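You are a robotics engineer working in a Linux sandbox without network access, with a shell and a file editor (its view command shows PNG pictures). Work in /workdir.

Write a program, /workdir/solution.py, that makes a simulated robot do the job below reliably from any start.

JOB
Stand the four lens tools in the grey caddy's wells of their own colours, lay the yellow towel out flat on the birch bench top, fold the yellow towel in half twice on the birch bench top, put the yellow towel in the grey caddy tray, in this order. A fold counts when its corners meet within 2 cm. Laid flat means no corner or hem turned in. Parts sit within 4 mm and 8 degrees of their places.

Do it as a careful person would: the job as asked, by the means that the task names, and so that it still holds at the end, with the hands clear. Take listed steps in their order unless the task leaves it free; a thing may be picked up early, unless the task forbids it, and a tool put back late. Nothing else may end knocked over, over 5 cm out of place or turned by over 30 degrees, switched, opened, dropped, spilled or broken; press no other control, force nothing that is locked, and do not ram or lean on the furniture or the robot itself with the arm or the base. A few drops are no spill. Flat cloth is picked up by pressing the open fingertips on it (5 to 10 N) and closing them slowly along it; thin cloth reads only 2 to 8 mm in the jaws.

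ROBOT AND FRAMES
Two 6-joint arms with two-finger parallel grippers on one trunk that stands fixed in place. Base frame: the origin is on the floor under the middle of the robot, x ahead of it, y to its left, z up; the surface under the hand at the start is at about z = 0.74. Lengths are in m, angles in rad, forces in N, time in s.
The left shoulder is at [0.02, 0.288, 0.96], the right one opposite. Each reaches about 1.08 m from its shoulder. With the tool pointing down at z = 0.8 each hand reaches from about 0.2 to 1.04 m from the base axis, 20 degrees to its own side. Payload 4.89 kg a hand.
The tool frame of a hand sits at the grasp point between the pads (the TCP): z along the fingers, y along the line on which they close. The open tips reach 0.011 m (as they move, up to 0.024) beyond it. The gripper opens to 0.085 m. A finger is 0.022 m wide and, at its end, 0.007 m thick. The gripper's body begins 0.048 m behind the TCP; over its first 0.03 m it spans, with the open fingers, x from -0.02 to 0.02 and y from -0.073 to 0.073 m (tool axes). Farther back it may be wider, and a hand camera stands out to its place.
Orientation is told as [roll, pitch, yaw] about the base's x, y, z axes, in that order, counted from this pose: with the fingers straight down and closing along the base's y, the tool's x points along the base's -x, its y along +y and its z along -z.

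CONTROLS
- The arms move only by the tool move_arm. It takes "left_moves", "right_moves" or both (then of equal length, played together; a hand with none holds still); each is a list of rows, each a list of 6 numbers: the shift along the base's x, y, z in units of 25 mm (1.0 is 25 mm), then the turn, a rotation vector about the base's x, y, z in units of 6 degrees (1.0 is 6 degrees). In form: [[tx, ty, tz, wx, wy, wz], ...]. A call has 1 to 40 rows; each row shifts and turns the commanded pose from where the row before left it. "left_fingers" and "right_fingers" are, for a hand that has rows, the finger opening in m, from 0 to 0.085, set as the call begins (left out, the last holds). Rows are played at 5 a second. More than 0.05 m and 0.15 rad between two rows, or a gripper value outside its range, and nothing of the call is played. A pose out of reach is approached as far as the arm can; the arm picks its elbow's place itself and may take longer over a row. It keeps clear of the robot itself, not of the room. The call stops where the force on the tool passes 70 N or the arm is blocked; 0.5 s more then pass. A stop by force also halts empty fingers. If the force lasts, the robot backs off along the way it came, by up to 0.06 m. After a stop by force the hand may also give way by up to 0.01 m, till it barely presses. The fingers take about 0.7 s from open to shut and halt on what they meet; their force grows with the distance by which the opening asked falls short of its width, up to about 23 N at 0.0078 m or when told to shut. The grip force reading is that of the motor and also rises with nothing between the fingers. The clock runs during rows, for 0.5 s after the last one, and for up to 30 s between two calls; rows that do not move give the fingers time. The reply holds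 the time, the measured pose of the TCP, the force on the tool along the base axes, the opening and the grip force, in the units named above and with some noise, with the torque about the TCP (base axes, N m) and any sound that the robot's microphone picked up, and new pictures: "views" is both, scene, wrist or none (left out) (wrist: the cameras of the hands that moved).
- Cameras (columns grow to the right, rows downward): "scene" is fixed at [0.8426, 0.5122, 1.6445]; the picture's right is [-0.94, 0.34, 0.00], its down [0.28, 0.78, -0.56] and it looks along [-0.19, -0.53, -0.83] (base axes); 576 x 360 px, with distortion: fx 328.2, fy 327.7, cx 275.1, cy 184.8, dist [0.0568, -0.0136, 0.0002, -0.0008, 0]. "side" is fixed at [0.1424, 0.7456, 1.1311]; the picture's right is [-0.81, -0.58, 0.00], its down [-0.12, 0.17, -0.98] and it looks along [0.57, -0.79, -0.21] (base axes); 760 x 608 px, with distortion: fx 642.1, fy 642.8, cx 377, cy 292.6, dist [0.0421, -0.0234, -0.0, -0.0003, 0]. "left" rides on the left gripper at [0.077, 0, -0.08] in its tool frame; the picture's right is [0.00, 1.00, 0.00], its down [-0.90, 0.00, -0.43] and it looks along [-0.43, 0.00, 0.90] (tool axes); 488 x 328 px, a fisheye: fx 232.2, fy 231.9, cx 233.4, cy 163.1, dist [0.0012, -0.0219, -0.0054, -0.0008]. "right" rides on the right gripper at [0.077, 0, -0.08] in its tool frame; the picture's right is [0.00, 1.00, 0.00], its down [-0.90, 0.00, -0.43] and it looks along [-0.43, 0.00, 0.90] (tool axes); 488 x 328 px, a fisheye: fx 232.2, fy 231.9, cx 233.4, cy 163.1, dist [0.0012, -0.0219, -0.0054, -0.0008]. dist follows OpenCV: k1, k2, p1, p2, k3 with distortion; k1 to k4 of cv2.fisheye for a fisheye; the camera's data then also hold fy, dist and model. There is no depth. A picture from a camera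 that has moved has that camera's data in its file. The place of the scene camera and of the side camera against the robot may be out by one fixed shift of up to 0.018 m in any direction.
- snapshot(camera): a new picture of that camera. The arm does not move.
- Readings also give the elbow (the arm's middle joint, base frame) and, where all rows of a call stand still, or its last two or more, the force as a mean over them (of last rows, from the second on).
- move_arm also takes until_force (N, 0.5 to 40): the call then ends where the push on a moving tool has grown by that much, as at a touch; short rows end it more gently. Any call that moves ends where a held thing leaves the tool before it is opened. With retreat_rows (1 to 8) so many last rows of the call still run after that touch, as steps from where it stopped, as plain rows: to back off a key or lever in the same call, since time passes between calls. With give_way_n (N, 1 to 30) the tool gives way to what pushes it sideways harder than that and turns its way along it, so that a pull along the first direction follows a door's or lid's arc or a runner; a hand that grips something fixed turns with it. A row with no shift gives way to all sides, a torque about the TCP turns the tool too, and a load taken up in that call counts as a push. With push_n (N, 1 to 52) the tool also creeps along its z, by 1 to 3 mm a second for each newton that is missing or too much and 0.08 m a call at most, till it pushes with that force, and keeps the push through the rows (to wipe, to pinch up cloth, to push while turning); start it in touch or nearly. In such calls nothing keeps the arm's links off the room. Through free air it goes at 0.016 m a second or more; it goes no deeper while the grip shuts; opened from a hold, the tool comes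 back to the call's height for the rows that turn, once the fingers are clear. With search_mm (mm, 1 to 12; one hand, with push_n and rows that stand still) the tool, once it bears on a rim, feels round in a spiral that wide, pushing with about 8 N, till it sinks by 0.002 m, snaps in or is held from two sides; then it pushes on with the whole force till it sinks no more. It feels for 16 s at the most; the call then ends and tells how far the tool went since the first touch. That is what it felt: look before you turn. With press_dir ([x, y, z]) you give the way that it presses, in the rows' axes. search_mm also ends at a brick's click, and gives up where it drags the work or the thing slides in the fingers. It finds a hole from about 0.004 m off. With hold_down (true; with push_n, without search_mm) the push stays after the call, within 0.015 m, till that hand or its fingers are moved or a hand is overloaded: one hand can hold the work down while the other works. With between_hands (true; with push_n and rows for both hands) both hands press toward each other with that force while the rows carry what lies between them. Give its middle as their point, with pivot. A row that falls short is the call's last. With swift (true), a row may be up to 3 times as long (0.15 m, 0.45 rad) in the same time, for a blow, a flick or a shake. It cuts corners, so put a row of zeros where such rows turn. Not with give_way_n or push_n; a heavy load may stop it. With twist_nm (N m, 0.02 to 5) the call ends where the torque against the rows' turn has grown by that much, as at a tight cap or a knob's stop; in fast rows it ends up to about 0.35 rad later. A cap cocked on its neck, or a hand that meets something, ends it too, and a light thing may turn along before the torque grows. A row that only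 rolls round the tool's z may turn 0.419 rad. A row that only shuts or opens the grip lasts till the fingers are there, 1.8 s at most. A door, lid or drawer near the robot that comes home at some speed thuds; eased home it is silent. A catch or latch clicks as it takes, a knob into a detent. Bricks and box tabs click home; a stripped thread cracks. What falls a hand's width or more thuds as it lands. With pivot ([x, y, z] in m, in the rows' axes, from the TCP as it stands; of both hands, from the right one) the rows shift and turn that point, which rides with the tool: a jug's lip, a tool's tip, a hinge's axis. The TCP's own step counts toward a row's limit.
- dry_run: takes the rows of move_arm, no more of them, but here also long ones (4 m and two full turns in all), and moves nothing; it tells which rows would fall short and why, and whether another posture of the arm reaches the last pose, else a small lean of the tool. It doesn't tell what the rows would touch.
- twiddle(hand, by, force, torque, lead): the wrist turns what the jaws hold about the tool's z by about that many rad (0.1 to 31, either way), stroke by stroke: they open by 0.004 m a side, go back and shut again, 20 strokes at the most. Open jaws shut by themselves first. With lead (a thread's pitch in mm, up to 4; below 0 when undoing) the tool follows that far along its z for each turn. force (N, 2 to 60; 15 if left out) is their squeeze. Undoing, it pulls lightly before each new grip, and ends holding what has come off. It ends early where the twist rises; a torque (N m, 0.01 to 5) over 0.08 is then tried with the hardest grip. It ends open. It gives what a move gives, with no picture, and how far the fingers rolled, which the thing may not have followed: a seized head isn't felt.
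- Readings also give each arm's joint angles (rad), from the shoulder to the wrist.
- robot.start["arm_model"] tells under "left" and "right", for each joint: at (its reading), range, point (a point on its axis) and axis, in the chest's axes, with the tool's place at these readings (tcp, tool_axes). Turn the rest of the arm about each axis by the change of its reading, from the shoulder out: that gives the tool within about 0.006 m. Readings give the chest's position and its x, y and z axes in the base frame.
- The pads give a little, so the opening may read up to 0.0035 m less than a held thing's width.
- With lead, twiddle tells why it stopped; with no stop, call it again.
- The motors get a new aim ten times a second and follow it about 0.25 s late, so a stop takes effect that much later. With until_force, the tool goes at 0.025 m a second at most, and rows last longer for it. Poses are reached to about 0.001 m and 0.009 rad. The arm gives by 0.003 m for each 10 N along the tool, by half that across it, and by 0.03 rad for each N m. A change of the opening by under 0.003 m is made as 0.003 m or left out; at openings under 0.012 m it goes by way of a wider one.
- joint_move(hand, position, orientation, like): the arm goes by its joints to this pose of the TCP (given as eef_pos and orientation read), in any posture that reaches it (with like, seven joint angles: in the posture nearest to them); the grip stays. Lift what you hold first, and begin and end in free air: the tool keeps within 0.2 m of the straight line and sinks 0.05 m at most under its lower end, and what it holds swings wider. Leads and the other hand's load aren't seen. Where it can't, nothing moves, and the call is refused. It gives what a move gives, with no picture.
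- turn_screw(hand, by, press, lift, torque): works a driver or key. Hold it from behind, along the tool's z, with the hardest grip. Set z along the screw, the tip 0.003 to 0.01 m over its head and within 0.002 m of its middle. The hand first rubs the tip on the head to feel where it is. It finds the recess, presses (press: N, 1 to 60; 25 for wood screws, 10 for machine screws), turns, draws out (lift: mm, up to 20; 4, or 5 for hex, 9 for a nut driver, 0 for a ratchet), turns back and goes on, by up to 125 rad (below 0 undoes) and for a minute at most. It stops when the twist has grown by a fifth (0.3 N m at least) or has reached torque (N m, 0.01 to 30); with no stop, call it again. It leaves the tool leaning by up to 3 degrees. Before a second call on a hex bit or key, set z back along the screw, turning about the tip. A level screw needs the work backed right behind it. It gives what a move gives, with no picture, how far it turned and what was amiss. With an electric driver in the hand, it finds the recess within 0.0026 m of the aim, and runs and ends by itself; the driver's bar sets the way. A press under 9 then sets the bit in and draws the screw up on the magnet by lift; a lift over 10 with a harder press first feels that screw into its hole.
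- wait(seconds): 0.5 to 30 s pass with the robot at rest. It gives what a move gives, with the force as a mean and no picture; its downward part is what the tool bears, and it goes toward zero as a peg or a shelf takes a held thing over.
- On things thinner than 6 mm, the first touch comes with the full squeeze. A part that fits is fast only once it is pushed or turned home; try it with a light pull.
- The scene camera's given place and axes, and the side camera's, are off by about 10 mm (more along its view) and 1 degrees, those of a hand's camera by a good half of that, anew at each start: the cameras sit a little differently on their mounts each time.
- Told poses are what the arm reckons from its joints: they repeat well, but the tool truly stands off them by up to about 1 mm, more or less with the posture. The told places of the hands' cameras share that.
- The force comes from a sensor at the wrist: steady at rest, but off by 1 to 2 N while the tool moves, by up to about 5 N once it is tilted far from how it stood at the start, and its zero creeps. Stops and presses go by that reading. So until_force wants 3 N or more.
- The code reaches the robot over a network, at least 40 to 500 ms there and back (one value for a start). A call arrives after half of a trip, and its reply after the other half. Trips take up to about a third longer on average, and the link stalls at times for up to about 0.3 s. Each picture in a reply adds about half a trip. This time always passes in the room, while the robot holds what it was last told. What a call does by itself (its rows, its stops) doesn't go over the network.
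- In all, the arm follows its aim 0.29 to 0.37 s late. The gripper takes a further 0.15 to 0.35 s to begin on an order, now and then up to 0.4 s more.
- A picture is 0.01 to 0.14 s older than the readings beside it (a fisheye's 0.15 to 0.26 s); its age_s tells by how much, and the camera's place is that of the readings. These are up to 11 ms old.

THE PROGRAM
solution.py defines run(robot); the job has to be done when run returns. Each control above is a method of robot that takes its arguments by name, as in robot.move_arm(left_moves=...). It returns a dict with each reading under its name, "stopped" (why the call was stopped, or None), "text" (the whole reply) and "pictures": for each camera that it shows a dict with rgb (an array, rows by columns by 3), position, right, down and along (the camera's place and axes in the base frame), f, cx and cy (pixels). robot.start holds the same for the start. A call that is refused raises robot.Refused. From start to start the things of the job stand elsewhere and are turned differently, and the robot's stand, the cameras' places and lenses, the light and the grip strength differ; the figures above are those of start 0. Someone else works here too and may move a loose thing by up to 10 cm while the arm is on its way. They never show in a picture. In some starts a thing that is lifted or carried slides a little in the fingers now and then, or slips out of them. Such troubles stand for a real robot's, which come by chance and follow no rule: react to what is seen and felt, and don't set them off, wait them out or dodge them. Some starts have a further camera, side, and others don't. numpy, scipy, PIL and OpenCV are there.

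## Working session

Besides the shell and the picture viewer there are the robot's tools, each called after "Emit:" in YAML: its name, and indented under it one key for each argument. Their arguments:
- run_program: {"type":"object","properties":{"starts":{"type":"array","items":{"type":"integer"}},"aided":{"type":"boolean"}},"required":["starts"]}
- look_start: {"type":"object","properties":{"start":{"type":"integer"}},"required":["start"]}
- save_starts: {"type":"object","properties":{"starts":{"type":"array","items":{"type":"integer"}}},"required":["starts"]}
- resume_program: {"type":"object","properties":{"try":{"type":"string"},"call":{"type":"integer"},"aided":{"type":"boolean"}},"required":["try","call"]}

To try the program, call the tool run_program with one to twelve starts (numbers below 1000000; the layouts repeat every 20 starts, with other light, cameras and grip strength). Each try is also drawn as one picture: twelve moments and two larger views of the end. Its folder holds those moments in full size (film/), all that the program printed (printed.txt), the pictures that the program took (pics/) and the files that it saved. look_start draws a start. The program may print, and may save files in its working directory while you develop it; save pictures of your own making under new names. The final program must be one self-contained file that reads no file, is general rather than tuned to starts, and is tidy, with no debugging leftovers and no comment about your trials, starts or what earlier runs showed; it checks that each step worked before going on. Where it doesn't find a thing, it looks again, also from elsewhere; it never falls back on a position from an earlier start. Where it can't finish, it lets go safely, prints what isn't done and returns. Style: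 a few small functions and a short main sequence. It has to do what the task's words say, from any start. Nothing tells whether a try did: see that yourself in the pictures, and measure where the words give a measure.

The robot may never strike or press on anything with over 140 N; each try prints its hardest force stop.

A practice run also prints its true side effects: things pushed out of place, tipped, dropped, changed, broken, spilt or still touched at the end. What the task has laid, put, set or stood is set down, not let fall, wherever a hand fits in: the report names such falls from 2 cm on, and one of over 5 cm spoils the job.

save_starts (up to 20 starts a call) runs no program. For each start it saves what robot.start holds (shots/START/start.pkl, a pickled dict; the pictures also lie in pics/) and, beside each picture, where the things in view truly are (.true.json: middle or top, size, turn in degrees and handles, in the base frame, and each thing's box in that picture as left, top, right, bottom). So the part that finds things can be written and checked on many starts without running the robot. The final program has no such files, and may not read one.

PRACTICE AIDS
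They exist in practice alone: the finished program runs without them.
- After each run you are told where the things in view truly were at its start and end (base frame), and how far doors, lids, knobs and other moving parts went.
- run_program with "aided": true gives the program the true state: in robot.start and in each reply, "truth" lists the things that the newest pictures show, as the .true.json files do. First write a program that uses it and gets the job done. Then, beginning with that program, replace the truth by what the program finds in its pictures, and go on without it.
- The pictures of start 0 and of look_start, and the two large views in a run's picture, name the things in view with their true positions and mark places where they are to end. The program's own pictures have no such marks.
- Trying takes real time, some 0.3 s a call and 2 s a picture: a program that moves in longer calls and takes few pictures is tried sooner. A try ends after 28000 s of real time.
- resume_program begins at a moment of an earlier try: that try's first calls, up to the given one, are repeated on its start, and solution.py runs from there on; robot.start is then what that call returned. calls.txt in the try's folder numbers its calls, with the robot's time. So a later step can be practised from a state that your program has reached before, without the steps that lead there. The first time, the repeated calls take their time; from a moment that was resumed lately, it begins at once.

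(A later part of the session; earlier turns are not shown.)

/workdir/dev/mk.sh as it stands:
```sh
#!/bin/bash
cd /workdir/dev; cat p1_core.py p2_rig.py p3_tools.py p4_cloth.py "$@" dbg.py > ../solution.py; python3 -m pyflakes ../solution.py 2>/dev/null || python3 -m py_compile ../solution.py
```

```bash
cd /workdir/dev; cat p2_rig.py p3_tools.py
```

```text
# ---------------------------------------------------------------- arms

def shoulder(hand):
    return np.array([0.06, 0.42 * SIDE[hand], 0.96])


def wrist_joints(hand, position, rotation):
    """The middles of the arm's last three joints, from the hand backward."""
    last = position - 0.242 * rotation[:, 2]
    reach = (last - shoulder(hand))[:2]
    azimuth = heading(reach) + SIDE[hand] * np.degrees(np.arcsin(0.134 / max(np.linalg.norm(reach), 0.135)))
    normal = np.r_[direction(azimuth + 90), 0]
    middle = last - 0.1 * unit(np.cross(rotation[:, 2], normal))
    return [last, middle, middle + SIDE[hand] * 0.134 * normal]


def in_reach(hand, position, rotation, limit=0.805):
    return np.linalg.norm(wrist_joints(hand, position, rotation)[-1] - shoulder(hand)) < limit


def arms_apart(poses):
    """Whether the two hands, their cameras and their wrists keep clear of each other."""
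    left, right = ([p - 0.07 * r[:, 2], p + r @ CAMERA, *wrist_joints(h, p, r)] for h, (p, r) in poses.items())
    return min(np.linalg.norm(a - b) for a in left for b in right) > 0.15


def leaned(hand, position, rotation, outward=None):
    """The pose, with the fingers pointed away from the shoulder as far as reaching it needs."""
    outward = position - shoulder(hand) if outward is None else outward
    for tilt in range(0, 75, 3):
        tilted = turn([outward[1], -outward[0], 0], tilt) @ rotation
        if in_reach(hand, position, tilted):
            break
    return position, tilted


def within_reach(now, paths):
    """The hands' poses in turn, with a leaning one put between two where the straight way is out of reach."""
    for goals in zip(*paths.values()):
        goals = dict(zip(paths, goals))
        halfway = {h: ((now[h][0] + p) / 2, Rotation.from_matrix([now[h][1], r]).mean().as_matrix())
                   for h, (p, r) in goals.items()}
        if not all(in_reach(h, *pose, 0.81) for h, pose in halfway.items()):
            yield {h: leaned(h, *pose) for h, pose in halfway.items()}
        yield goals
        now = goals


class Rig:
    """The robot, moved by poses in the base frame, and what it last reported."""

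    def __init__(self, robot):
        self.robot, self.state = robot, robot.start
        self.mounts = {hand: np.zeros(6) for hand in SIDE}

    def pose(self, hand):
        rotation = Rotation.from_euler("xyz", self.state[f"{hand}_orientation"]).as_matrix() @ DOWN
        return np.array(self.state[f"{hand}_eef_pos"], float), rotation

    def width(self, hand):
        return self.state[f"{hand}_gripper_width"]

    def holding(self, hand):
        return 0.001 < self.width(hand) < 0.05

    def rows(self, paths, step, spin):
        now, rows = {hand: self.pose(hand) for hand in paths}, {hand: [] for hand in paths}
        for goals in within_reach(now, paths):
            shifts = {h: goals[h][0] - now[h][0] for h in paths}
            turns = {h: Rotation.from_matrix(goals[h][1] @ now[h][1].T).as_rotvec(degrees=True) for h in paths}
            count = int(max(max(np.linalg.norm(shifts[h]) / step, np.linalg.norm(turns[h]) / spin) for h in paths)) + 1
            for hand in paths:
                rows[hand] += [np.r_[shifts[hand] / 0.025, turns[hand] / 6] / count] * count
            now = goals
        return {hand: np.array(rows[hand]).tolist() for hand in paths}

    def play(self, rows, fingers=None, **options):
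        if fingers is not None:
            options.update({f"{h}_fingers": float(fingers[h] if isinstance(fingers, dict) else fingers) for h in rows})
        self.state = self.robot.move_arm(**{f"{hand}_moves": rows[hand] for hand in rows}, **options)

    def move(self, paths, step=0.045, spin=8.2, rest=0, views="none", **options):
        """Lead each hand through its list of poses; tell whether all got to the last one."""
        rows = {hand: r + [[0] * 6] * rest for hand, r in self.rows(paths, step, spin).items()}
        count = len(next(iter(rows.values())))
        for first in range(0, count, 40):
            self.play({hand: r[first:first + 40] for hand, r in rows.items()},
                      views=views if first + 40 >= count else "none", **options)
            if self.state["stopped"]:
                return False
        return all(np.linalg.norm(self.pose(hand)[0] - path[-1][0]) < 0.008 for hand, path in paths.items())

    def shift(self, hands, offset, **options):
        return self.move({hand: [(self.pose(hand)[0] + offset, self.pose(hand)[1])] for hand in hands}, **options)

    def grip(self, hands, opening, rows=1, **options):
        self.play({hand: [[0] * 6] * rows for hand in hands}, fingers=opening, **options)

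    def view(self, hand):
        pictures = self.state.get("pictures") or {}
        if hand not in pictures:
            pictures = self.robot.snapshot(camera=hand)["pictures"]
        return View(pictures[hand], self.mounts[hand])

    def look(self, hand, *path, **options):
        self.move({hand: list(path)}, rest=2, views="wrist", **options)
        return self.view(hand)


# ---------------------------------------------------------------- caddy

def well_place(caddy, colour):
    """The caddy is (x, y, angle): the middle of its row of wells and the direction toward its tray."""
    return caddy[:2] + TOOLS[colour].well_offset * np.array([-np.sin(caddy[2]), np.cos(caddy[2])])


class Bench:
    """What was last seen on the bench: the caddy, the tools in and out of it, and the free work spot."""

    def __init__(self, caddy):
        self.caddy, self.stowed, self.loose, self.spot = caddy, set(), {}, caddy[:2] + [0.055, 0.34]

    def places(self):
        return {**self.loose, **{colour: well_place(self.caddy, colour) for colour in self.stowed}}

    def tray(self):
        angle = np.degrees(self.caddy[2])
        return self.caddy[:2] + TRAY_OFFSET * direction(angle), angle


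def see_well(view, colour, xy, span):
    radius = TOOLS[colour].well_radius
    return locate(view, colour, [(1000 * WELL_FLOOR, radius), (1000 * WELL_RIM, radius)], xy, span)


def foot_height(view, colour, xy, expected):
    """The height of the foot of a tool upright over xy, from where its colour ends; nan if it does not show."""
    top, radius = np.array(TOOLS[colour].profile[TOOLS[colour].coloured - 1]) / 1000
    heights = expected + np.arange(0.036, -0.046, -0.001)
    line = np.array([above(xy + radius * unit(view.place[:2] - xy), height + top) for height in heights])
    steps = np.correlate(sample(view.mask(colour), view.project(line)), np.r_[np.full(25, -1 / 25), np.full(7, 1 / 7)])
    return heights[24 + steps.argmax()] if steps.max() > 0.6 else np.nan


def match_caddy(view):
    """The caddy's pose from at least three coloured patches spaced like its wells."""
    blobs = {colour: view.blobs(colour, 0.018) for colour in TOOLS}
    best, best_score = None, 2.0
    for a, b in itertools.combinations(TOOLS, 2):
        apart = TOOLS[b].well_offset - TOOLS[a].well_offset
        for p, q in itertools.product(blobs[a], blobs[b]):
            if abs(np.linalg.norm(q - p) / abs(apart) - 1) < 0.15:
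                along = unit((q - p) / apart)
                caddy = np.r_[p - TOOLS[a].well_offset * along, np.arctan2(-along[0], along[1])]
                misses = [min([np.linalg.norm(xy - well_place(caddy, c)) for xy in blobs[c]] + [1]) for c in TOOLS]
                score = sum(max(0, 1 - miss / 0.015) for miss in misses)
                if score > best_score:
                    best, best_score = caddy, score
    return best


def find_caddy(rig, *first):
    for xy in (*first, (0.68, -0.25), (0.78, -0.3), (0.6, -0.1), (0.6, -0.45), (0.75, -0.05), (0.5, -0.25)):
        caddy = match_caddy(rig.look("right", leaned("right", above(xy, 0.24), upright())))
        if caddy is not None:
            return caddy
    raise GiveUp("the caddy was not found")


def calibrate(rig, hand, caddy, stations):
    """Fit the hand camera's mount and the caddy's pose to views of the empty wells; tell if they agree."""
    pictures = [rig.look(hand, leaned(hand, above(caddy[:2] + offset, height), upright(yaw))).picture
                for offset, height, yaw in stations]

    def misfit(x):
        views = [View(picture, x[:6]) for picture in pictures]
        errors = [views[i].project(above(well_place(x[6:], colour), 0.016)) - pixel for i, colour, pixel in seen]
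        return np.r_[np.ravel(errors), 20 * x[:3], 30 * x[3:6], (1 if hand == "right" else 1000) * (x[6:] - caddy)]

    fit = np.r_[rig.mounts[hand], caddy]
    for span in (0.028, 0.004):
        seen = []
        for (i, picture), colour in itertools.product(enumerate(pictures), TOOLS):
            view = View(picture, fit[:6])
            xy, share = see_well(view, colour, well_place(fit[6:], colour), span)
            if share > 0.7:
                seen.append((i, colour, view.project(above(xy, 0.016))))
        fit = least_squares(misfit, fit, loss="soft_l1" if span > 0.01 else "cauchy", f_scale=0.5, x_scale=0.01).x
    dbg("calibrated", hand, len(seen), fit, np.median(abs(misfit(fit)[:-9])), abs(misfit(fit)[:-9]).max())  #D
    if len({i for i, _, _ in seen}) < len(stations) or np.median(abs(misfit(fit))) > 0.5:
        return None
    rig.mounts[hand] = fit[:6]
    return fit[6:]


def survey(rig):
    """Find the caddy and calibrate both hand cameras on its wells."""
    for _ in range(4):
        caddy = calibrate(rig, "right", find_caddy(rig), [((0.06, 0), 0.14, 0), ((0, 0.02), 0.16, -70),
                                                          ((0.05, 0), 0.25, 0), ((0, -0.02), 0.16, 80)])
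        if caddy is not None:
            park(rig, "right")
            agreed = calibrate(rig, "left", caddy, [((0.06, 0.14), 0.22, 0), ((0.02, 0.1), 0.15, -45),
                                                    ((0.02, 0.08), 0.16, -100)])
            park(rig, "left")
            if agreed is not None:
                return Bench(caddy)
    raise GiveUp("the caddy's wells were not seen clearly")


def inspect_caddy(rig, bench):
    """Look again where the caddy stands and which tools are down in their wells."""
    rough = find_caddy(rig, bench.caddy[:2] + [0.06, 0])
    view = rig.look("right", (above(rough[:2] - [0.05, 0], TRAVEL), upright()))
    seen = {colour: see_well(view, colour, well_place(rough, colour), 0.02)[0] for colour in TOOLS}
    fit = least_squares(lambda caddy: np.ravel([well_place(caddy, c) - xy for c, xy in seen.items()]), rough,
                        loss="soft_l1", f_scale=0.0005).x
    dbg("inspect", rough - bench.caddy, fit - bench.caddy)  #D
    bench.caddy = fit
    feet = {colour: foot_height(view, colour, well_place(fit, colour), 0.008) for colour in TOOLS}
    dbg("   feet", np.array(list(feet.values())))  #D
    bench.stowed = {colour for colour, foot in feet.items() if -0.005 < foot < WELL_RIM / 2}


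def park(rig, hand):
    here, rotation = rig.pose(hand)
    path = [leaned(hand, above(here, TRAVEL), rotation)] if here[2] < TABLE + TRAVEL - 0.01 else []
    rig.move({hand: path + [(above([0.5, 0.48 * SIDE[hand]], 0.27), upright())]})


# ---------------------------------------------------------------- lens tools

@functools.cache
def hand_points(opening):
    """Points on the fingers, the gripper's body and the camera, in the tool frame."""
    half = opening / 2
    boxes = [((-0.011, 0.011), (half, half + 0.009), (0.0, 0.024)), ((-0.011, 0.011), (half, half + 0.015), (-0.02, 0.0)),
             ((-0.018, 0.018), (half, half + 0.032), (-0.05, -0.02)), ((-0.02, 0.02), (0, 0.068), (-0.078, -0.048)),
             ((-0.055, 0.1), (0, 0.02), (-0.1, -0.072)), ((-0.04, 0.04), (0, 0.045), (-0.12, -0.078))]
    points = np.vstack([list(itertools.product(*[np.linspace(a, b, int((b - a) / 0.008) + 2) for a, b in box]))
                        for box in boxes])
    return np.vstack([points, points * [1, -1, 1]])


def clearance(points, places):
    """The least distance from any of the points to the tools standing at these places."""
    least = 0.1
    for colour, xy in places.items():
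        profile = np.array(TOOLS[colour].profile) / 1000 + [WELL_FLOOR, 0]
        heights = points[:, 2] - TABLE
        aside = np.linalg.norm(points[:, :2] - xy, axis=1) - np.interp(heights, *profile.T)
        least = min(least, np.hypot(np.maximum(aside, 0), np.maximum(heights - profile[-1, 0], 0)).min())
    return least


def free_yaw(position, opening, others, liked):
    """The turn of the hand, near the one liked, that keeps it clear of the other tools on its way down."""
    points = hand_points(opening)
    return max(range(-105, 121, 15), key=lambda yaw: min(
        clearance(points @ upright(yaw).T + position, others), 0.012) - 0.00002 * abs(yaw - liked))


def see_tool(view, colour, xy, span):
    tool = TOOLS[colour]
    return locate(view, colour, tool.profile, xy, span, tool.profile[:tool.coloured])


def spot_tool(view, colour, caddy):
    """The best sighting of a tool anywhere but at its well: (place, share of its outline seen)."""
    well = view.hit(view.project(above(well_place(caddy, colour), 0.016)), 0.035)[0]
    sightings = [see_tool(view, colour, xy, 0.022) for xy in view.blobs(colour, 0.035) if np.linalg.norm(xy - well) > 0.02]
    sightings = [s for s in sightings if np.linalg.norm(s[0] - well_place(caddy, colour)) > 0.025]
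    return max(sightings, key=lambda s: s[1], default=(None, 0))


def find_tools(rig, bench):
    """Look round the caddy for the tools that are not in it."""
    best = {colour: (None, 0.25) for colour in TOOLS if colour not in bench.stowed}
    for i, offset in enumerate(((-0.1, -0.08), (-0.1, 0.12), (-0.1, 0.3), (0.08, 0.2), (0.08, -0.05), (-0.05, -0.2))):
        view = rig.look("right", leaned("right", above(bench.caddy[:2] + offset, 0.2), upright()))
        best = {colour: max(best[colour], spot_tool(view, colour, bench.caddy), key=lambda s: s[1]) for colour in best}
        if i > 0 and all(xy is not None for xy, _ in best.values()):
            break
    dbg("tools", best)  #D
    bench.loose = {colour: xy for colour, (xy, _) in best.items() if xy is not None}


def anything_moved(view, bench):
    sightings = {colour: spot_tool(view, colour, bench.caddy) for colour in bench.loose}
    return any(share > 0.4 and np.linalg.norm(xy - bench.loose[c]) > 0.015 for c, (xy, share) in sightings.items())


def release_tool(rig, colour):
    rig.grip(["right"], TOOLS[colour].grip_width + 0.014)
    position, rotation = rig.pose("right")
    rig.move({"right": [(above(position, max(TRAVEL, position[2] - TABLE)), rotation)]})


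def pick_tool(rig, bench, colour):
    """Take the tool from above; tell whether it is in the hand."""
    tool, xy = TOOLS[colour], bench.loose.pop(colour)
    opening = tool.grip_width + 0.016
    rotation = upright(free_yaw(above(xy, tool.grip_height), opening, bench.places(), 0))
    view = rig.look("right", (above(xy, TRAVEL - 0.015), rotation), fingers=opening)
    xy, share = see_tool(view, colour, xy, 0.012)
    dbg("pick", colour, yaw_of(rotation), xy, share, anything_moved(view, bench))  #D
    if share < 0.17 or anything_moved(view, bench):
        return False
    rig.move({"right": [(above(xy, TRAVEL - 0.02), rotation)]})
    if rig.move({"right": [(above(xy, tool.grip_height), rotation)]}, step=0.005, until_force=6):
        rig.grip(["right"], 0.0, views="wrist")
        if 0.65 * tool.grip_width < rig.width("right") < tool.grip_width + 0.006:
            return True
    release_tool(rig, colour)
    return False


def carry_tool(rig, colour, goal, yaw, others):
    """Carry the tool over the others, with room for it to slide in the fingers; return the view from there."""
    tool, (here, rotation) = TOOLS[colour], rig.pose("right")
    rings = [(r / 1000 * np.cos(a), r / 1000 * np.sin(a), tool.grip_height - z / 1000 + slide)
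             for z, r in tool.profile for a in np.arange(0, 6.28, 0.4) for slide in (0, 0.015, 0.03)]
    points = np.vstack([hand_points(tool.grip_width), rings])
    for height in tool.grip_height + np.arange(0.062, 0.16, 0.012):
        if all(clearance(points @ upright(angle).T + above(xy, height), others) > 0.006
               for *xy, angle in np.linspace([*here[:2], yaw_of(rotation)], [*goal, yaw], 25)):
            break
    dbg("carry", colour, yaw, height - tool.grip_height)  #D
    rig.move({"right": [(above(here, height), rotation)]}, step=0.03)
    return rig.look("right", (above(goal, height), upright(yaw)), step=0.03)


def touch_down(rig, colour, xy):
    """Lower the held tool over xy until it touches; return the height of its foot."""
    here, rotation = rig.pose("right")
    rotation, grip_height = upright(yaw_of(rotation)), TOOLS[colour].grip_height
    rig.move({"right": [(above(place, here[2] - TABLE + 0.004), rotation) for place in (here, xy)]}, step=0.02)
    rig.move({"right": [(above(xy, grip_height - 0.003), rotation)]}, step=0.0045, until_force=4, views="wrist")
    expected = rig.pose("right")[0][2] - TABLE - grip_height
    seen = foot_height(rig.view("right"), colour, xy, expected)
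    dbg("   touch", expected, seen)  #D
    return np.fmin(seen, expected)


def lower_into(rig, colour, well):
    """Lower the held tool into its well, feeling round for the opening where its foot meets the rim."""
    axes = rig.pose("right")[1][:2, :2]
    lattice = [0.0016 * np.array([i + j / 2, 0.87 * j]) for i in range(-4, 5) for j in range(-2, 3)]
    for offset in sorted(lattice, key=lambda o: o[0] ** 2 + 2 * o[1] ** 2)[:23]:
        if not rig.holding("right"):
            return False
        if touch_down(rig, colour, well + axes @ offset) < WELL_RIM / 2:
            return True
    return False


def place_tool(rig, bench, colour):
    """Stand the held tool in its well, or else back where it was; tell whether it is in the well."""
    (origin, rotation), well = rig.pose("right"), well_place(bench.caddy, colour)
    tool = TOOLS[colour]
    yaw = free_yaw(above(well, tool.grip_height + WELL_FLOOR), tool.grip_width + 0.014, bench.places(), yaw_of(rotation))
    xy, share = see_well(carry_tool(rig, colour, well + 0.035 * direction(yaw), yaw, bench.places()), colour, well, 0.012)
    dbg("   well", xy - well, share)  #D
    if share > 0.7 and lower_into(rig, colour, xy):
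        bench.stowed.add(colour)
    elif rig.holding("right"):
        carry_tool(rig, colour, origin[:2], yaw_of(rotation), bench.places())
        touch_down(rig, colour, origin[:2])
    release_tool(rig, colour)
    return colour in bench.stowed


def stow_tools(rig, bench):
    for _ in range(8):
        find_tools(rig, bench)
        for colour in list(bench.loose):
            if not (pick_tool(rig, bench, colour) and place_tool(rig, bench, colour)):
                break
        inspect_caddy(rig, bench)
        if len(bench.stowed) == len(TOOLS):
            return
    raise GiveUp("not in its well: " + ", ".join(TOOLS[c].name for c in TOOLS if c not in bench.stowed))
```

```bash
cd /workdir/dev; cat p4_cloth.py e7.py; cat args.py dbg.py 2>/dev/null | head -80
```

```text
# ---------------------------------------------------------------- seeing the towel

def aim(hand, target, distance):
    """A pose from which the camera sees the bench round a point, clear of the fingers."""
    for pitch in range(12, -50, -3):
        rotation = turn([0, 1, 0], pitch) @ upright()
        position = above(target, 0) - rotation @ (CAMERA + distance * unit([-0.22, 0, 1]))
        if in_reach(hand, position, rotation):
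            break
    return position, rotation


def overview(rig, xy, distance):
    """The left camera's view of the bench round a point, with the right hand out of the way."""
    aside = above([xy[0] - 0.15, min(xy[1] - 0.38, -0.25)], 0.28), upright()
    rig.move({"left": [aim("left", xy, distance)], "right": [aside]}, rest=2, views="wrist", fingers=0.085)
    return rig.view("left")


def bare(view, points):
    """Whether nothing but wood or the towel shows at these points."""
    return sample(view.clear, view.project(points))


def work_spot(view, bench):
    """The middle of the bare patch beside the caddy, nearest the robot, that best takes the spread towel."""
    grid = np.stack(np.meshgrid(*[np.arange(-0.4, 0.4, 0.005)] * 2, indexing="ij"), axis=-1) + bench.spot
    free = bare(view, above(grid, 0)).astype(np.float32)
    free[abs(grid - bench.tray()[0] + [0.03, 0]).max(axis=2) < 0.12] = 0
    tight, wide = (cv2.blur(free, size, borderType=cv2.BORDER_CONSTANT) for size in ((71, 77), (101, 77)))
    score = tight + 0.2 * cv2.blur(wide, (21, 1)) - 0.3 * grid[..., 0]
    return grid[np.unravel_index(score.argmax(), score.shape)]


def towel_outline(view, height=0.003):
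    """The towel's outline at this height: points 2 mm apart, anticlockwise, or None."""
    rgb = cv2.resize(view.rgb, None, fx=3, fy=3, interpolation=cv2.INTER_LINEAR)
    mask = cv2.morphologyEx(colour_mask(rgb, "yellow"), cv2.MORPH_CLOSE, np.ones((5, 5)))
    contour = max(cv2.findContours(mask, cv2.RETR_EXTERNAL, cv2.CHAIN_APPROX_NONE)[0], key=cv2.contourArea, default=[])
    if len(contour) < 200:
        return None
    points = view.hit((contour[::3, 0] - 1) / 3, height)
    if cv2.contourArea(points.astype(np.float32), True) < 0:
        points = points[::-1]
    points = np.vstack([points, points[:1]])
    length = np.r_[0, np.cumsum(np.linalg.norm(np.diff(points, axis=0), axis=1))]
    return np.column_stack([np.interp(np.arange(0, length[-1], 0.002), length, p) for p in points.T])


def find_towel(rig, xy, distance):
    """A view centred on the towel, sought first round xy, and its outline."""
    for offset in ((0, 0), (0, -0.25), (0, 0.25), (0.15, 0)):
        view = overview(rig, xy + offset, distance if offset == (0, 0) else 0.55)
        outline = towel_outline(view)
        if outline is not None and np.linalg.norm(middle(outline) - xy - offset) > 0.08:
            view = overview(rig, middle(outline), distance)
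            outline = towel_outline(view)
        if outline is not None:
            return view, outline
    raise GiveUp("the towel was not found")


def middle(outline):
    return (outline.max(axis=0) + outline.min(axis=0)) / 2


def cover(outline):
    """The share of the spread towel's area that the outline holds."""
    return cv2.contourArea(outline.astype(np.float32)) / TOWEL ** 2


Vertex = collections.namedtuple("Vertex", "xy angle outward")


def vertices(outline):
    """The outline's outward corners."""
    ahead, behind = (heading((np.roll(outline, k, axis=0) - outline).T) for k in (-16, 16))
    angles = (behind - ahead) % 360
    sharpest = np.min([np.roll(angles, k) for k in range(-12, 13)], axis=0)
    return [Vertex(outline[i], angles[i], ahead[i] + angles[i] / 2 + 180)
            for i in np.flatnonzero((angles == sharpest) & (angles < 150))]


def quadrangle(outline, yaw=0):
    """Where four straight edges fitted to the outline meet: far left, far right, near right, near left along yaw."""
    box = cv2.boxPoints(cv2.minAreaRect(outline.astype(np.float32)))
    box = box[np.argsort((yaw + 90 - heading((box - box.mean(axis=0)).T)) % 360)]
    ends, lines = [np.linalg.norm(outline - corner, axis=1).argmin() for corner in box], []
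    for start, end in zip(np.roll(ends, -1), ends):
        edge = np.roll(outline, -start, axis=0)[:max((end - start) % len(outline), 8)]
        edge = edge[len(edge) // 8:-(len(edge) // 8)]
        normal = np.linalg.svd(edge - edge.mean(axis=0))[2][1]
        lines.append([*normal, -normal @ edge.mean(axis=0)])
    meets = np.cross(np.roll(lines, 1, axis=0), lines)
    return meets[:, :2] / (meets[:, 2:] + 1e-12)


def measure(outline, yaw=0):
    """The lengths of the far, right, near and left edge, and how far the outline falls short of each corner."""
    corners = quadrangle(outline, yaw)
    return (np.linalg.norm(corners - np.roll(corners, -1, axis=0), axis=1),
            np.linalg.norm(outline - corners[:, None], axis=2).min(axis=1))


def is_flat(outline):
    sides, gaps = measure(outline)
    return cover(outline) > 0.96 and sides.min() > 0.97 * TOWEL and gaps.max() < 0.011


# ---------------------------------------------------------------- pinching the towel

Pinch = collections.namedtuple("Pinch", "cost xy rotation outward opening force edge splay")


def tip_pose(xy, height, rotation):
    """The pose that has the fingertips at this height over xy."""
    return above(xy, height + 0.011 * abs(rotation[2, 0]) + 0.012 * abs(rotation[2, 1])) - 0.024 * rotation[:, 2], rotation


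def splayed(yaw, splay):
    """The hand turned by yaw, its wrist leaning toward the camera's side."""
    return turn([*direction(yaw + 90), 0], -splay) @ upright(yaw)


def level_grip(hand, xy, yaw, splay=0):
    """The turn of the hand, nearest that splay, that reaches xy with both fingertips on the bench, or None."""
    for lean in sorted(range(-32, 33, 4), key=lambda lean: abs(lean - splay)):
        if -172 < yaw * SIDE[hand] < 130 and in_reach(hand, *tip_pose(xy, 0.03, splayed(yaw, lean))):
            return splayed(yaw, lean)
    return None


def carry_pose(hand, xy, height, yaw, outward=None, splay=0):
    rotation = level_grip(hand, xy, yaw, splay) if height < 0.05 else None
    if rotation is None:
        rotation = leaned(hand, above(xy, height + 0.03), splayed(yaw, splay), outward)[1]
    return tip_pose(xy, height, rotation)


def pinch_at(hand, outline, xy, yaw, outward, opening, force=7, splay=0):
    """The pinch that closes on xy with the hand turned so, or None where it is out of reach."""
    rotation, distances = level_grip(hand, xy, yaw, splay), np.linalg.norm(outline - xy, axis=1)
    if rotation is None:
        return None
    cost = 0.002 * np.degrees(np.arccos(-rotation[2, 2].clip(-1, 1))) + 0.00003 * abs(yaw)
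    return Pinch(cost, xy, rotation, outward, opening, force, outline[distances < distances.min() + 0.035], splay)


def has_room(pinch, view, bench):
    points = hand_points(pinch.opening + 0.006) @ pinch.rotation.T + tip_pose(pinch.xy, 0, pinch.rotation)[0]
    return bare(view, above(points[points[:, 2] < TABLE + 0.015], 0)).all() and clearance(points, bench.places()) > 0.008


def edge_pinches(hand, view, outline, vertex, bench):
    """Ways to stand one fingertip on the cloth near a vertex and the other just beyond its edge."""
    opening, found = 0.042, []
    near = outline[np.linalg.norm(outline - vertex.xy, axis=1) < 0.04] - vertex.xy
    for swing in np.linspace(-1, 1, 5) * np.clip(min(vertex.angle, 180 - vertex.angle) / 2, 10, 45):
        along, across = direction(vertex.outward + swing), direction(vertex.outward + swing + 90)
        offset = 0.012 * swing / 45
        reach = (near[abs(near @ across - offset) < 0.0135] @ along).max() + 0.004 - opening / 2
        for yaw in wrap(heading(along) + np.array([-90, 90])):
            pinch = pinch_at(hand, outline, vertex.xy + offset * across + reach * along, yaw, heading(along), opening)
            if pinch and has_room(pinch, view, bench):
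                found.append(pinch._replace(cost=pinch.cost + 0.0004 * abs(swing), rotation=turn([*across, 0], 2) @ pinch.rotation))
    return found


def follow_edge(view, pinch):
    """The pinch, moved with the cloth's edge as a close picture shows it, or None if the edge is gone."""
    steps = np.roll(pinch.edge, -2, axis=0) - np.roll(pinch.edge, 2, axis=0)
    good = np.linalg.norm(steps, axis=1) < 0.01
    points = above(pinch.edge[good], 0.003)
    normals = view.project(points + 0.3 * np.cross(above(steps[good], -TABLE), [0, 0, 1])) - view.project(points)
    mask = cv2.GaussianBlur(view.mask("yellow"), (0, 0), 2)
    stay = 1 - 200 * np.linspace(-0.012, 0.012, 25) ** 2
    shift, share = slide(view, mask, points, normals, 0.012, 0.001, lambda d: d * np.outer(stay, stay).reshape(-1, 1))
    dbg("   edge", shift, share)  #D
    shift = (shift @ direction(pinch.outward)) * direction(pinch.outward)
    return pinch._replace(xy=pinch.xy + shift, edge=pinch.edge + shift) if share > 0.1 else None


def squeeze(rig, plans, again):
    """Press the open fingertips on the cloth and close them; return the pinches that hold nothing."""
    hands, press = list(plans), dict(rows=3, push_n=max(p.force for p in plans.values()), press_dir=[0, 0, -1])
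    rig.move({h: [tip_pose(p.xy, 0.006, p.rotation)] for h, p in plans.items()}, step=0.01, until_force=12, views="wrist")
    if again:
        rig.grip(hands, None, **press)
        rig.grip(hands, P("mid"), **press)
        rig.shift(hands, [0, 0, 0.008], views="wrist")
        rig.grip(hands, again, views="wrist")
    rig.grip(hands, None, **press)
    rig.grip(hands, 0.0, **press)
    rig.shift(hands, [0, 0, 0.012], step=0.012, views="wrist")
    return {h: p for h, p in plans.items() if not rig.holding(h)}


def take(rig, plans, again=None):
    """Pinch the cloth as planned; return the pinches made, or None with the hands open and clear."""
    path = {h: [leaned(h, above(p.xy, 0.17), p.rotation), tip_pose(p.xy, 0.05, p.rotation)] for h, p in plans.items()}
    made = {}
    for attempt in range(3):
        if not rig.move(path, fingers={h: p.opening for h, p in plans.items()}, rest=2, views="wrist"):
            break
        plans = {h: follow_edge(rig.view(h), p) or (p if attempt else None) for h, p in plans.items()}
        if None in plans.values():
            break
        made.update(plans)
        keep("pinch", plans=dict(plans), params=dict(PARAMS), attempt=attempt)  #D
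        missed = squeeze(rig, plans, again)
        dbg("PINCH", attempt, *["%s o%.3f w%.4f/%.0f" % (h, p.opening, rig.width(h), rig.state[h + "_gripper_force"]) for h, p in plans.items()])  #D
        if not missed:
            return made
        plans = {h: p._replace(opening=min(p.opening + 0.014, 0.084), xy=p.xy - 0.007 * direction(p.outward))
                 for h, p in missed.items()}
        path = {h: [tip_pose(p.xy, 0.05, p.rotation)] for h, p in plans.items()}
    return let_go(rig, list(made or plans))


def carry(rig, poses, **options):
    """Move the hands on to their poses, also when the cloth slips out of one of them."""
    for _ in range(3):
        if rig.move({h: [pose] for h, pose in poses.items()}, **options) or "left the tool" not in (rig.state["stopped"] or ""):
            break


def let_go(rig, hands, strokes=None, opening=0.04, **options):
    """Open the hands and lift them; with strokes, smooth the pinched cloth down on the way."""
    if strokes:
        rig.move({h: [(rig.pose(h)[0] + [*strokes[h], 0], rig.pose(h)[1])] for h in hands}, step=0.01, fingers=opening, views="wrist", **options)
    else:
        rig.grip(hands, opening)
    rig.move({h: [leaned(h, above(rig.pose(h)[0], max(TRAVEL, rig.pose(h)[0][2] - TABLE)), rig.pose(h)[1])] for h in hands}, views="wrist")


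class Pair:
    """Both hands, carrying the towel stretched between two pinches."""

    def __init__(self, rig, pinches):
        self.rig, self.pinches = rig, pinches
        chord = pinches["left"].xy - pinches["right"].xy
        self.start, self.half = pinches["right"].xy + chord / 2, np.linalg.norm(chord) / 2
        self.skew = wrap(heading(chord) - 90)

    def poses(self, xy, height, skew=0):
        return {h: carry_pose(h, xy + SIDE[h] * self.half * direction(90 + skew), height,
                              yaw_of(p.rotation) + skew - self.skew, [1, 0], p.splay) for h, p in self.pinches.items()}

    def go(self, xy, height, skew=0, **options):
        """Carry the towel there; tell whether both hands still hold it."""
        carry(self.rig, self.poses(xy, height, skew), **options)
        return all(self.rig.holding(h) for h in BOTH)

    def stretch(self):
        poses = {h: self.rig.pose(h) for h in BOTH}
        self.rig.move({h: [(p + [0, SIDE[h] * (0.21 - self.half), 0], r)] for h, (p, r) in poses.items()},
                      step=0.005, until_force=3, views="both")
        self.half += (self.rig.pose("left")[0] - self.rig.pose("right")[0] - poses["left"][0] + poses["right"][0])[1] / 2 - 0.003


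# ---------------------------------------------------------------- spreading the towel

def choose_pair(view, outline, bench, rng):
    """A pinch for each hand at the two vertices most like the ends of one hem, best on the far side."""
    tips = vertices(outline)
    ways = {(h, i): edge_pinches(h, view, outline, v, bench) for h in BOTH for i, v in enumerate(tips)}
    weight = 0.3 if cover(outline) > 0.4 else 0.08
    costs = [0.0015 * min(abs(v.angle - 88), 40 if v.angle < 88 else 90) - weight * v.xy[0] + 0.015 * rng.random() for v in tips]
    options = []
    for (i, p), (j, q) in itertools.permutations(enumerate(tips), 2):
        length, skew = np.linalg.norm(p.xy - q.xy), wrap(heading(p.xy - q.xy) - 90)
        if length > 0.15 and abs(skew) < 100:
            aside = (outline - q.xy) @ direction(skew)
            cost = costs[i] + costs[j] + 0.6 * abs(length - TOWEL) + 0.6 * min(aside.max(), -aside.min()) + 0.0002 * abs(skew)
            options += [(cost + a.cost + b.cost, {"left": a, "right": b}) for a in ways["left", i] for b in ways["right", j]]
    for _, plans in sorted(options, key=lambda option: option[0]):
        carried = Pair(None, plans).poses(bench.spot, 0.16)
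        if (arms_apart({h: tip_pose(p.xy, 0, p.rotation) for h, p in plans.items()}) and arms_apart(carried)
                and all(-150 < SIDE[h] * yaw_of(rotation) < 120 for h, (_, rotation) in carried.items())):
            return plans
    return None


def lay_down(rig, hand, spot):
    """Hang the towel from one hand and lay it lengthwise on the work spot."""
    other = BOTH[hand == "left"]
    park(rig, other)
    here, rotation = rig.pose(hand)
    for xy, height in ((here, 0.38), (spot + [0.05, 0.02 * SIDE[hand]], 0.38), (spot - [0.1, 0], 0.03)):
        carry(rig, {hand: carry_pose(hand, xy, height, yaw_of(rotation))})
    let_go(rig, [hand])


def shake_out(rig, view, outline, bench, rng):
    """Bring the towel to the work spot with one hand, by a tip of it or else by its middle."""
    ways = [(way.cost + 0.0005 * v.angle, h, way) for v in vertices(outline) for h in BOTH
            for way in edge_pinches(h, view, outline, v, bench)]
    centre = max(outline[::8] * 0.3 + 0.7 * middle(outline),
                 key=lambda xy: cv2.pointPolygonTest(outline.astype(np.float32), tuple(xy), True))
    for hand, yaw in itertools.product(BOTH, range(-90, 91, 30)):
        way = pinch_at(hand, outline, centre, yaw, yaw, 0.06)
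        if way and clearance(hand_points(0.06) @ way.rotation.T + above(centre, 0.024), bench.places()) > 0.008:
            ways.append((way.cost + 0.1, hand, way))
    if not ways:
        raise GiveUp("the towel lies out of reach")
    _, hand, way = min(ways, key=lambda option: option[0] + 0.05 * rng.random())
    keep("plan", outline=outline, plans={hand: way})  #D
    park(rig, BOTH[hand == "left"])
    if take(rig, {hand: way}):
        lay_down(rig, hand, bench.spot)


def drape(rig, pair, spot):
    """Lift the towel by two points, draw it taut and lay it down toward the robot, its other face up."""
    pair.half -= 0.005
    if pair.go((pair.start + spot) / 2, 0.16, pair.skew / 2) and pair.go(spot - [0.03, 0], 0.35):
        pair.stretch()
        run_up = next((x for x in np.arange(P("sweep"), 0, -0.01)
                       if all(r[2, 2] < -0.52 for _, r in pair.poses(spot + [x, 0], 0.33).values())), 0)
        dbg("   way", -1, "run-up", run_up, "half", pair.half)  #D
        if all(map(rig.holding, BOTH)) and pair.go(spot + [run_up, 0], 0.33, rest=2):
            end = spot - [np.clip(0.305 - run_up, 0.135, 0.16), 0]
            pair.go(end + [0.035, 0], 0.04, step=0.03)
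            pair.go(end, 0.004, step=0.015, views="wrist")
            return let_go(rig, BOTH, {h: P("wipe") * direction(135 * SIDE[h]) for h in BOTH})
    holders = [h for h in BOTH if rig.holding(h)]
    return lay_down(rig, holders[0], spot) if holders else let_go(rig, BOTH)


def stroke(rig, bench, hand, xy, outward, depth):
    """Sweep the shut fingertips outward over the towel's edge at xy, from so far within it."""
    start, end = xy - depth * direction(outward), xy + 0.035 * direction(outward)
    end[1] = max(end[1], bench.caddy[1] + 0.145)
    for yaw in sorted(wrap(outward + np.array([90, -90, 0, 180])), key=lambda a: (abs(a) > 100, abs(wrap(2 * (a - outward))) < 90, a * SIDE[hand])):
        position, rotation = carry_pose(hand, end, P("level"), yaw)
        if rotation[2, 2] < -0.75 and clearance(hand_points(0) @ rotation.T + position, bench.places()) > 0.01:
            if rig.move({hand: [tip_pose(start, 0.05, rotation)]}, fingers=0.0):
                rig.move({hand: [tip_pose(start, P("level"), rotation), (position, rotation), tip_pose(end, 0.04, rotation)]}, step=0.012, views="wrist")
            return


def smooth(rig, bench, outline, fresh):
    """Stroke turned-in corners and hems outward while the other hand holds the towel down."""
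    corners, gaps = quadrangle(outline), measure(outline)[1]
    centre = corners.mean(axis=0)
    for hand, other, own in (("left", "right", (3, 0)), ("right", "left", (2, 1))):
        strokes = []
        for i in own[:1] if fresh else own:
            short = [j for j in (-1, 1) if np.linalg.norm(corners[i] - corners[(i + j) % 4]) < 0.97 * TOWEL]
            if fresh or short or gaps[i] > 0.009:
                strokes.append((corners[i], heading(corners[i] - centre), max(0.07, 2 * gaps[i] + 0.035)))
            strokes += [(corners[i] + 0.09 * unit(corners[(i - j) % 4] - corners[i]), heading(corners[i] - corners[(i + j) % 4]), 0.07)
                        for j in short]
        dbg("   smooth", hand, [(round(s[1]), round(s[2], 3)) for s in strokes])  #D
        if strokes:
            hold = centre - [0.02, 0.1 * SIDE[hand]]
            rig.move({other: [carry_pose(other, hold, 0.12, 0), carry_pose(other, hold, 0.01, 0)],
                      hand: [carry_pose(hand, centre + [-0.1, 0.15 * SIDE[hand]], 0.12, 0)] * 2}, fingers={other: 0.03, hand: 0.0})
            rig.grip([other], None, rows=4, push_n=8, press_dir=[0, 0, -1], hold_down=True)
            for xy, outward, depth in strokes:
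                stroke(rig, bench, hand, xy, outward, depth)
            rig.shift(BOTH, [0, 0, 0.1])


def spread_towel(rig, bench, rng):
    """Drape and smooth the towel until it lies flat; return its outline."""
    smoothed, misses = 0, 0
    for _ in range(ROUNDS):
        shuffle_params()  #D
        view, outline = find_towel(rig, bench.spot, 0.52)
        bench.spot = work_spot(view, bench)
        dbg("ROUND cover %.2f" % cover(outline), is_flat(outline), *measure(outline), bench.spot - bench.caddy[:2], PARAMS)  #D
        keep("round", outline=outline, params=dict(PARAMS), way=-1)  #D
        placed = np.linalg.norm(middle(outline) - bench.spot) < 0.06
        if is_flat(outline) and placed:
            keep("plan", outline=outline, plans={})  #D
            return outline
        check_time(rig)  #D
        sides, gaps = measure(outline)
        if placed and smoothed < 2 and cover(outline) > 0.75 and abs(sides / TOWEL - 0.92).max() < 0.17 and gaps.max() < 0.06:
            keep("plan", outline=outline, plans={})  #D
            smooth(rig, bench, outline, smoothed == 0)
            smoothed += 1
            continue
        plans = choose_pair(view, outline, bench, rng) if misses < 3 else None
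        if plans is None:
            shake_out(rig, view, outline, bench, rng)
            smoothed, misses = 0, 0
            continue
        keep("plan", outline=outline, plans=plans)  #D
        if pinches := take(rig, plans):
            smoothed, misses = 0, 0
            drape(rig, Pair(rig, pinches), bench.spot)
        else:
            misses += 1
    raise GiveUp("the towel could not be laid flat")


# ---------------------------------------------------------------- folding the towel

def fold(rig, outline, layers, goal):
    """Lift the towel by both ends of its middle line and lay it down doubled at the goal; return its outline."""
    start_yaw, yaw = (0, P("frame")) if layers == 1 else (P("frame") - 90, P("frame") - 90)
    ahead, hang = direction(yaw), (TOWEL - P("opening%d" % layers) - 0.6 * P("again%d" % layers)) / 2 + 0.004
    far_left, far_right, near_right, near_left = quadrangle(outline, start_yaw)
    share = 0.5 + (P("bias1") if layers == 1 else -P("bias2")) / TOWEL
    ends = {"left": near_left + share * (far_left - near_left), "right": near_right + share * (far_right - near_right)}
    across = heading(ends["left"] - ends["right"])
    plans = {h: pinch_at(h, outline, ends[h] - SIDE[h] * P("inset1" if layers == 1 else "inset_" + h) * direction(across), across - 90 - 90 * SIDE[h],
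                         across - 90 + 90 * SIDE[h], P("opening%d" % layers), P("force%d" % layers),
                         0 if layers == 1 else P("splay_" + h)) for h in BOTH}
    pinches = None not in plans.values() and take(rig, plans, P("again%d" % layers))
    if not pinches:
        return None
    widths = [rig.width(h) for h in BOTH]  #D
    pair = Pair(rig, pinches)
    pair.go(pair.start, 0.17, pair.skew, step=0.02, views="wrist")
    for short, height in ((0.24, hang + 0.015), (0.15, hang - 0.01), (0.09, hang - 0.04), (0.04, 0.04), (0, 0.008)):
        pair.go(goal - short * ahead, height, yaw, step=0.02, views="wrist")
    let_go(rig, BOTH, {h: P("wipe%d" % layers) * ahead for h in BOTH}, 0.025)
    _, outline = find_towel(rig, goal - 0.06 * ahead, 0.4)
    sides, gaps = measure(outline, yaw)
    dbg("FOLD%d" % layers, sides, gaps, spread(rig, layers), widths, PARAMS)  #D
    keep("fold", stage=layers, outline=outline, params=dict(PARAMS))  #D
    return outline if abs(sides / TOWEL - ([1 / layers, 0.5] * 2)).max() < 0.08 else None


def put_in_tray(rig, bench, outline):
    """Draw the folded towel by its last crease over the rim into the tray; tell whether it lies there folded."""
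    _, far_right, near_right, _ = quadrangle(outline, P("frame"))
    yaw, opening = heading(far_right - near_right), P("opening3")
    xy = (far_right + near_right) / 2 + (opening / 2 - P("gap3")) * direction(yaw + 90)
    plan = pinch_at("right", outline, xy, yaw, yaw - 90, opening, P("force3"))
    park(rig, "left")
    if not plan or not take(rig, {"right": plan}):
        return False
    width = rig.width("right")  #D
    tray, yaw = bench.tray()
    left, lift = direction(yaw + 90), P("lift3")
    for place, height in ((xy - 0.03 * left, lift), (tray + 0.13 * left, lift), (tray - 0.03 * left, lift), (tray - 0.06 * left, 0.016)):
        carry(rig, {"right": carry_pose("right", place, height, yaw)}, step=0.02, views="wrist")
    let_go(rig, ["right"], {"right": -P("wipe3") * left}, 0.03)
    outline = towel_outline(rig.look("right", aim("right", tray, 0.33), fingers=0.085), 0.008)
    dbg("TRAY", *measure(outline), middle(outline) - tray, spread(rig, 2), width, PARAMS)  #D
    keep("fold", stage=3, outline=outline, params=dict(PARAMS))  #D
    return True


ROUNDS, LIMIT = 24, 420
PARAMS = {}
CHOICES = dict(sweep=(0.2,), wipe=(0.02, 0.04), level=(0.003,), frame=(15,),
               bias1=(0.0,), inset1=(0.018,), opening1=(0.045,), force1=(7,), wipe1=(0.001, 0.03),
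               bias2=(0.0,), inset_left=(0.026,), inset_right=(0.028,), opening2=(0.045,), again1=(0,), again2=(0.045,), mid=(0.012,), force2=(10,), wipe2=(0.001, 0.03), splay_left=(4,), splay_right=(28,),
               opening3=(0.035, 0.05), gap3=(0.005,), force3=(7,), lift3=(0.06,), wipe3=(0.015,))
def P(name):
    return PARAMS[name]
def shuffle_params():
    PARAMS.update({k: v[RNG.integers(len(v))] for k, v in CHOICES.items()})
def check_time(rig):
    if rig.state["t"] > LIMIT: raise GiveUp("time")
def spread(rig, folds):
    t = rig.robot.truth.get("yellow towel")
    if not t: return None
    c = np.array(t["own_corners"]); d = sorted(round(1000 * np.linalg.norm(a - b)) for a, b in itertools.combinations(c, 2))
    return "TRUE", (d[:2] if folds == 1 else d), t["top_z"]
def finish(rig, bench, outline):
    outline = fold(rig, outline, 1, bench.spot + [0.04, 0.03])
    outline = outline if outline is None else fold(rig, outline, 2, bench.spot + [0.06, -0.09])
    return outline is not None and put_in_tray(rig, bench, outline)
def run(robot):
    global RNG
    RNG = np.random.default_rng(int(1e4 * abs(sum(robot.start["left_eef_pos"]) + 7 * sum(robot.start["right_eef_pos"]))) + SEED)
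    shuffle_params()
    rig, rng = Rig(robot), np.random.default_rng(0)
    try:
        bench = survey(rig)
        stow_tools(rig, bench)
        keep("mounts", mounts=rig.mounts, caddy=bench.caddy)
        while True:
            check_time(rig)
            if finish(rig, bench, spread_towel(rig, bench, rng)):
                break
    except GiveUp as e:
        dbg("GIVEUP", e)
SEED = 2


import pickle as _pickle, time as _time, traceback as _tb
_LOG = []
_F = open("dbg.txt", "w")
def dbg(*a):
    print(*[np.round(x, 4).tolist() if isinstance(x, (np.ndarray, np.floating)) else x for x in a], file=_F, flush=True)
def truth(st, name):
    return next((t for t in st.get("truth") or [] if t["name"] == name), None)
def keep(tag, **kw):
    if "plans" in kw: kw["plans"] = {h: p._asdict() for h, p in kw["plans"].items()}
    _LOG.append(dict(tag=tag, **kw))
class _Spy:
    def __init__(s, robot):
        s._r = robot; s.start = robot.start; s.Refused = robot.Refused; s.n = 0; s.t0 = _time.time(); s.truth = {}
        s._see(robot.start)
    def _see(s, st):
        for t in st.get("truth") or []: s.truth[t["name"]] = t
    def __getattr__(s, name):
        def call(**kw):
            s.n += 1
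            st = getattr(s._r, name)(**kw); s._see(st)
            if "t" in st:
                hs = [h for h in SIDE if h + "_moves" in kw]
                opts = {k: (round(v, 4) if isinstance(v, float) else v) for k, v in kw.items() if not k.endswith("_moves") and v != "none"}
                extra = [l[:110] for l in st["text"].split("\n") if not l.startswith(("left_", "right_", "chest", "t:")) and "allow a turn" not in l]
                dbg("#%d t=%.1f r=%.0f" % (s.n, st["t"], _time.time() - s.t0), len(kw.get(hs[0] + "_moves")) if hs else name, *["%s %s %s F%s w%.4f/%.0f" % (h[0].upper(), st[h + "_eef_pos"], np.degrees(st[h + "_orientation"]).round().astype(int).tolist(), st[h + "_ft_force"], st[h + "_gripper_width"], st[h + "_gripper_force"]) for h in hs], opts, *extra)
            if st.get("pictures"):
                _LOG.append(dict(tag="pic", n=s.n, st=st))
                t = truth(st, "yellow towel")
                if t and getattr(s, "last", None) != t["own_corners"]:
                    s.last = t["own_corners"]; dbg("      towel", t["own_corners"], t["top_z"], t["lies_open"])
            return st
        return call
_run = run
def run(robot):
    try:
        _run(_Spy(robot))
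    except Exception:
        dbg(_tb.format_exc()); raise
    finally:
        _pickle.dump(_LOG, open("log.pkl", "wb"))
```

```bash
cd /workdir/dev; ./mk.sh e7.py; mkdir -p old/v10; cp p*.py e7.py old/v10/
```

```text
(no output)
```

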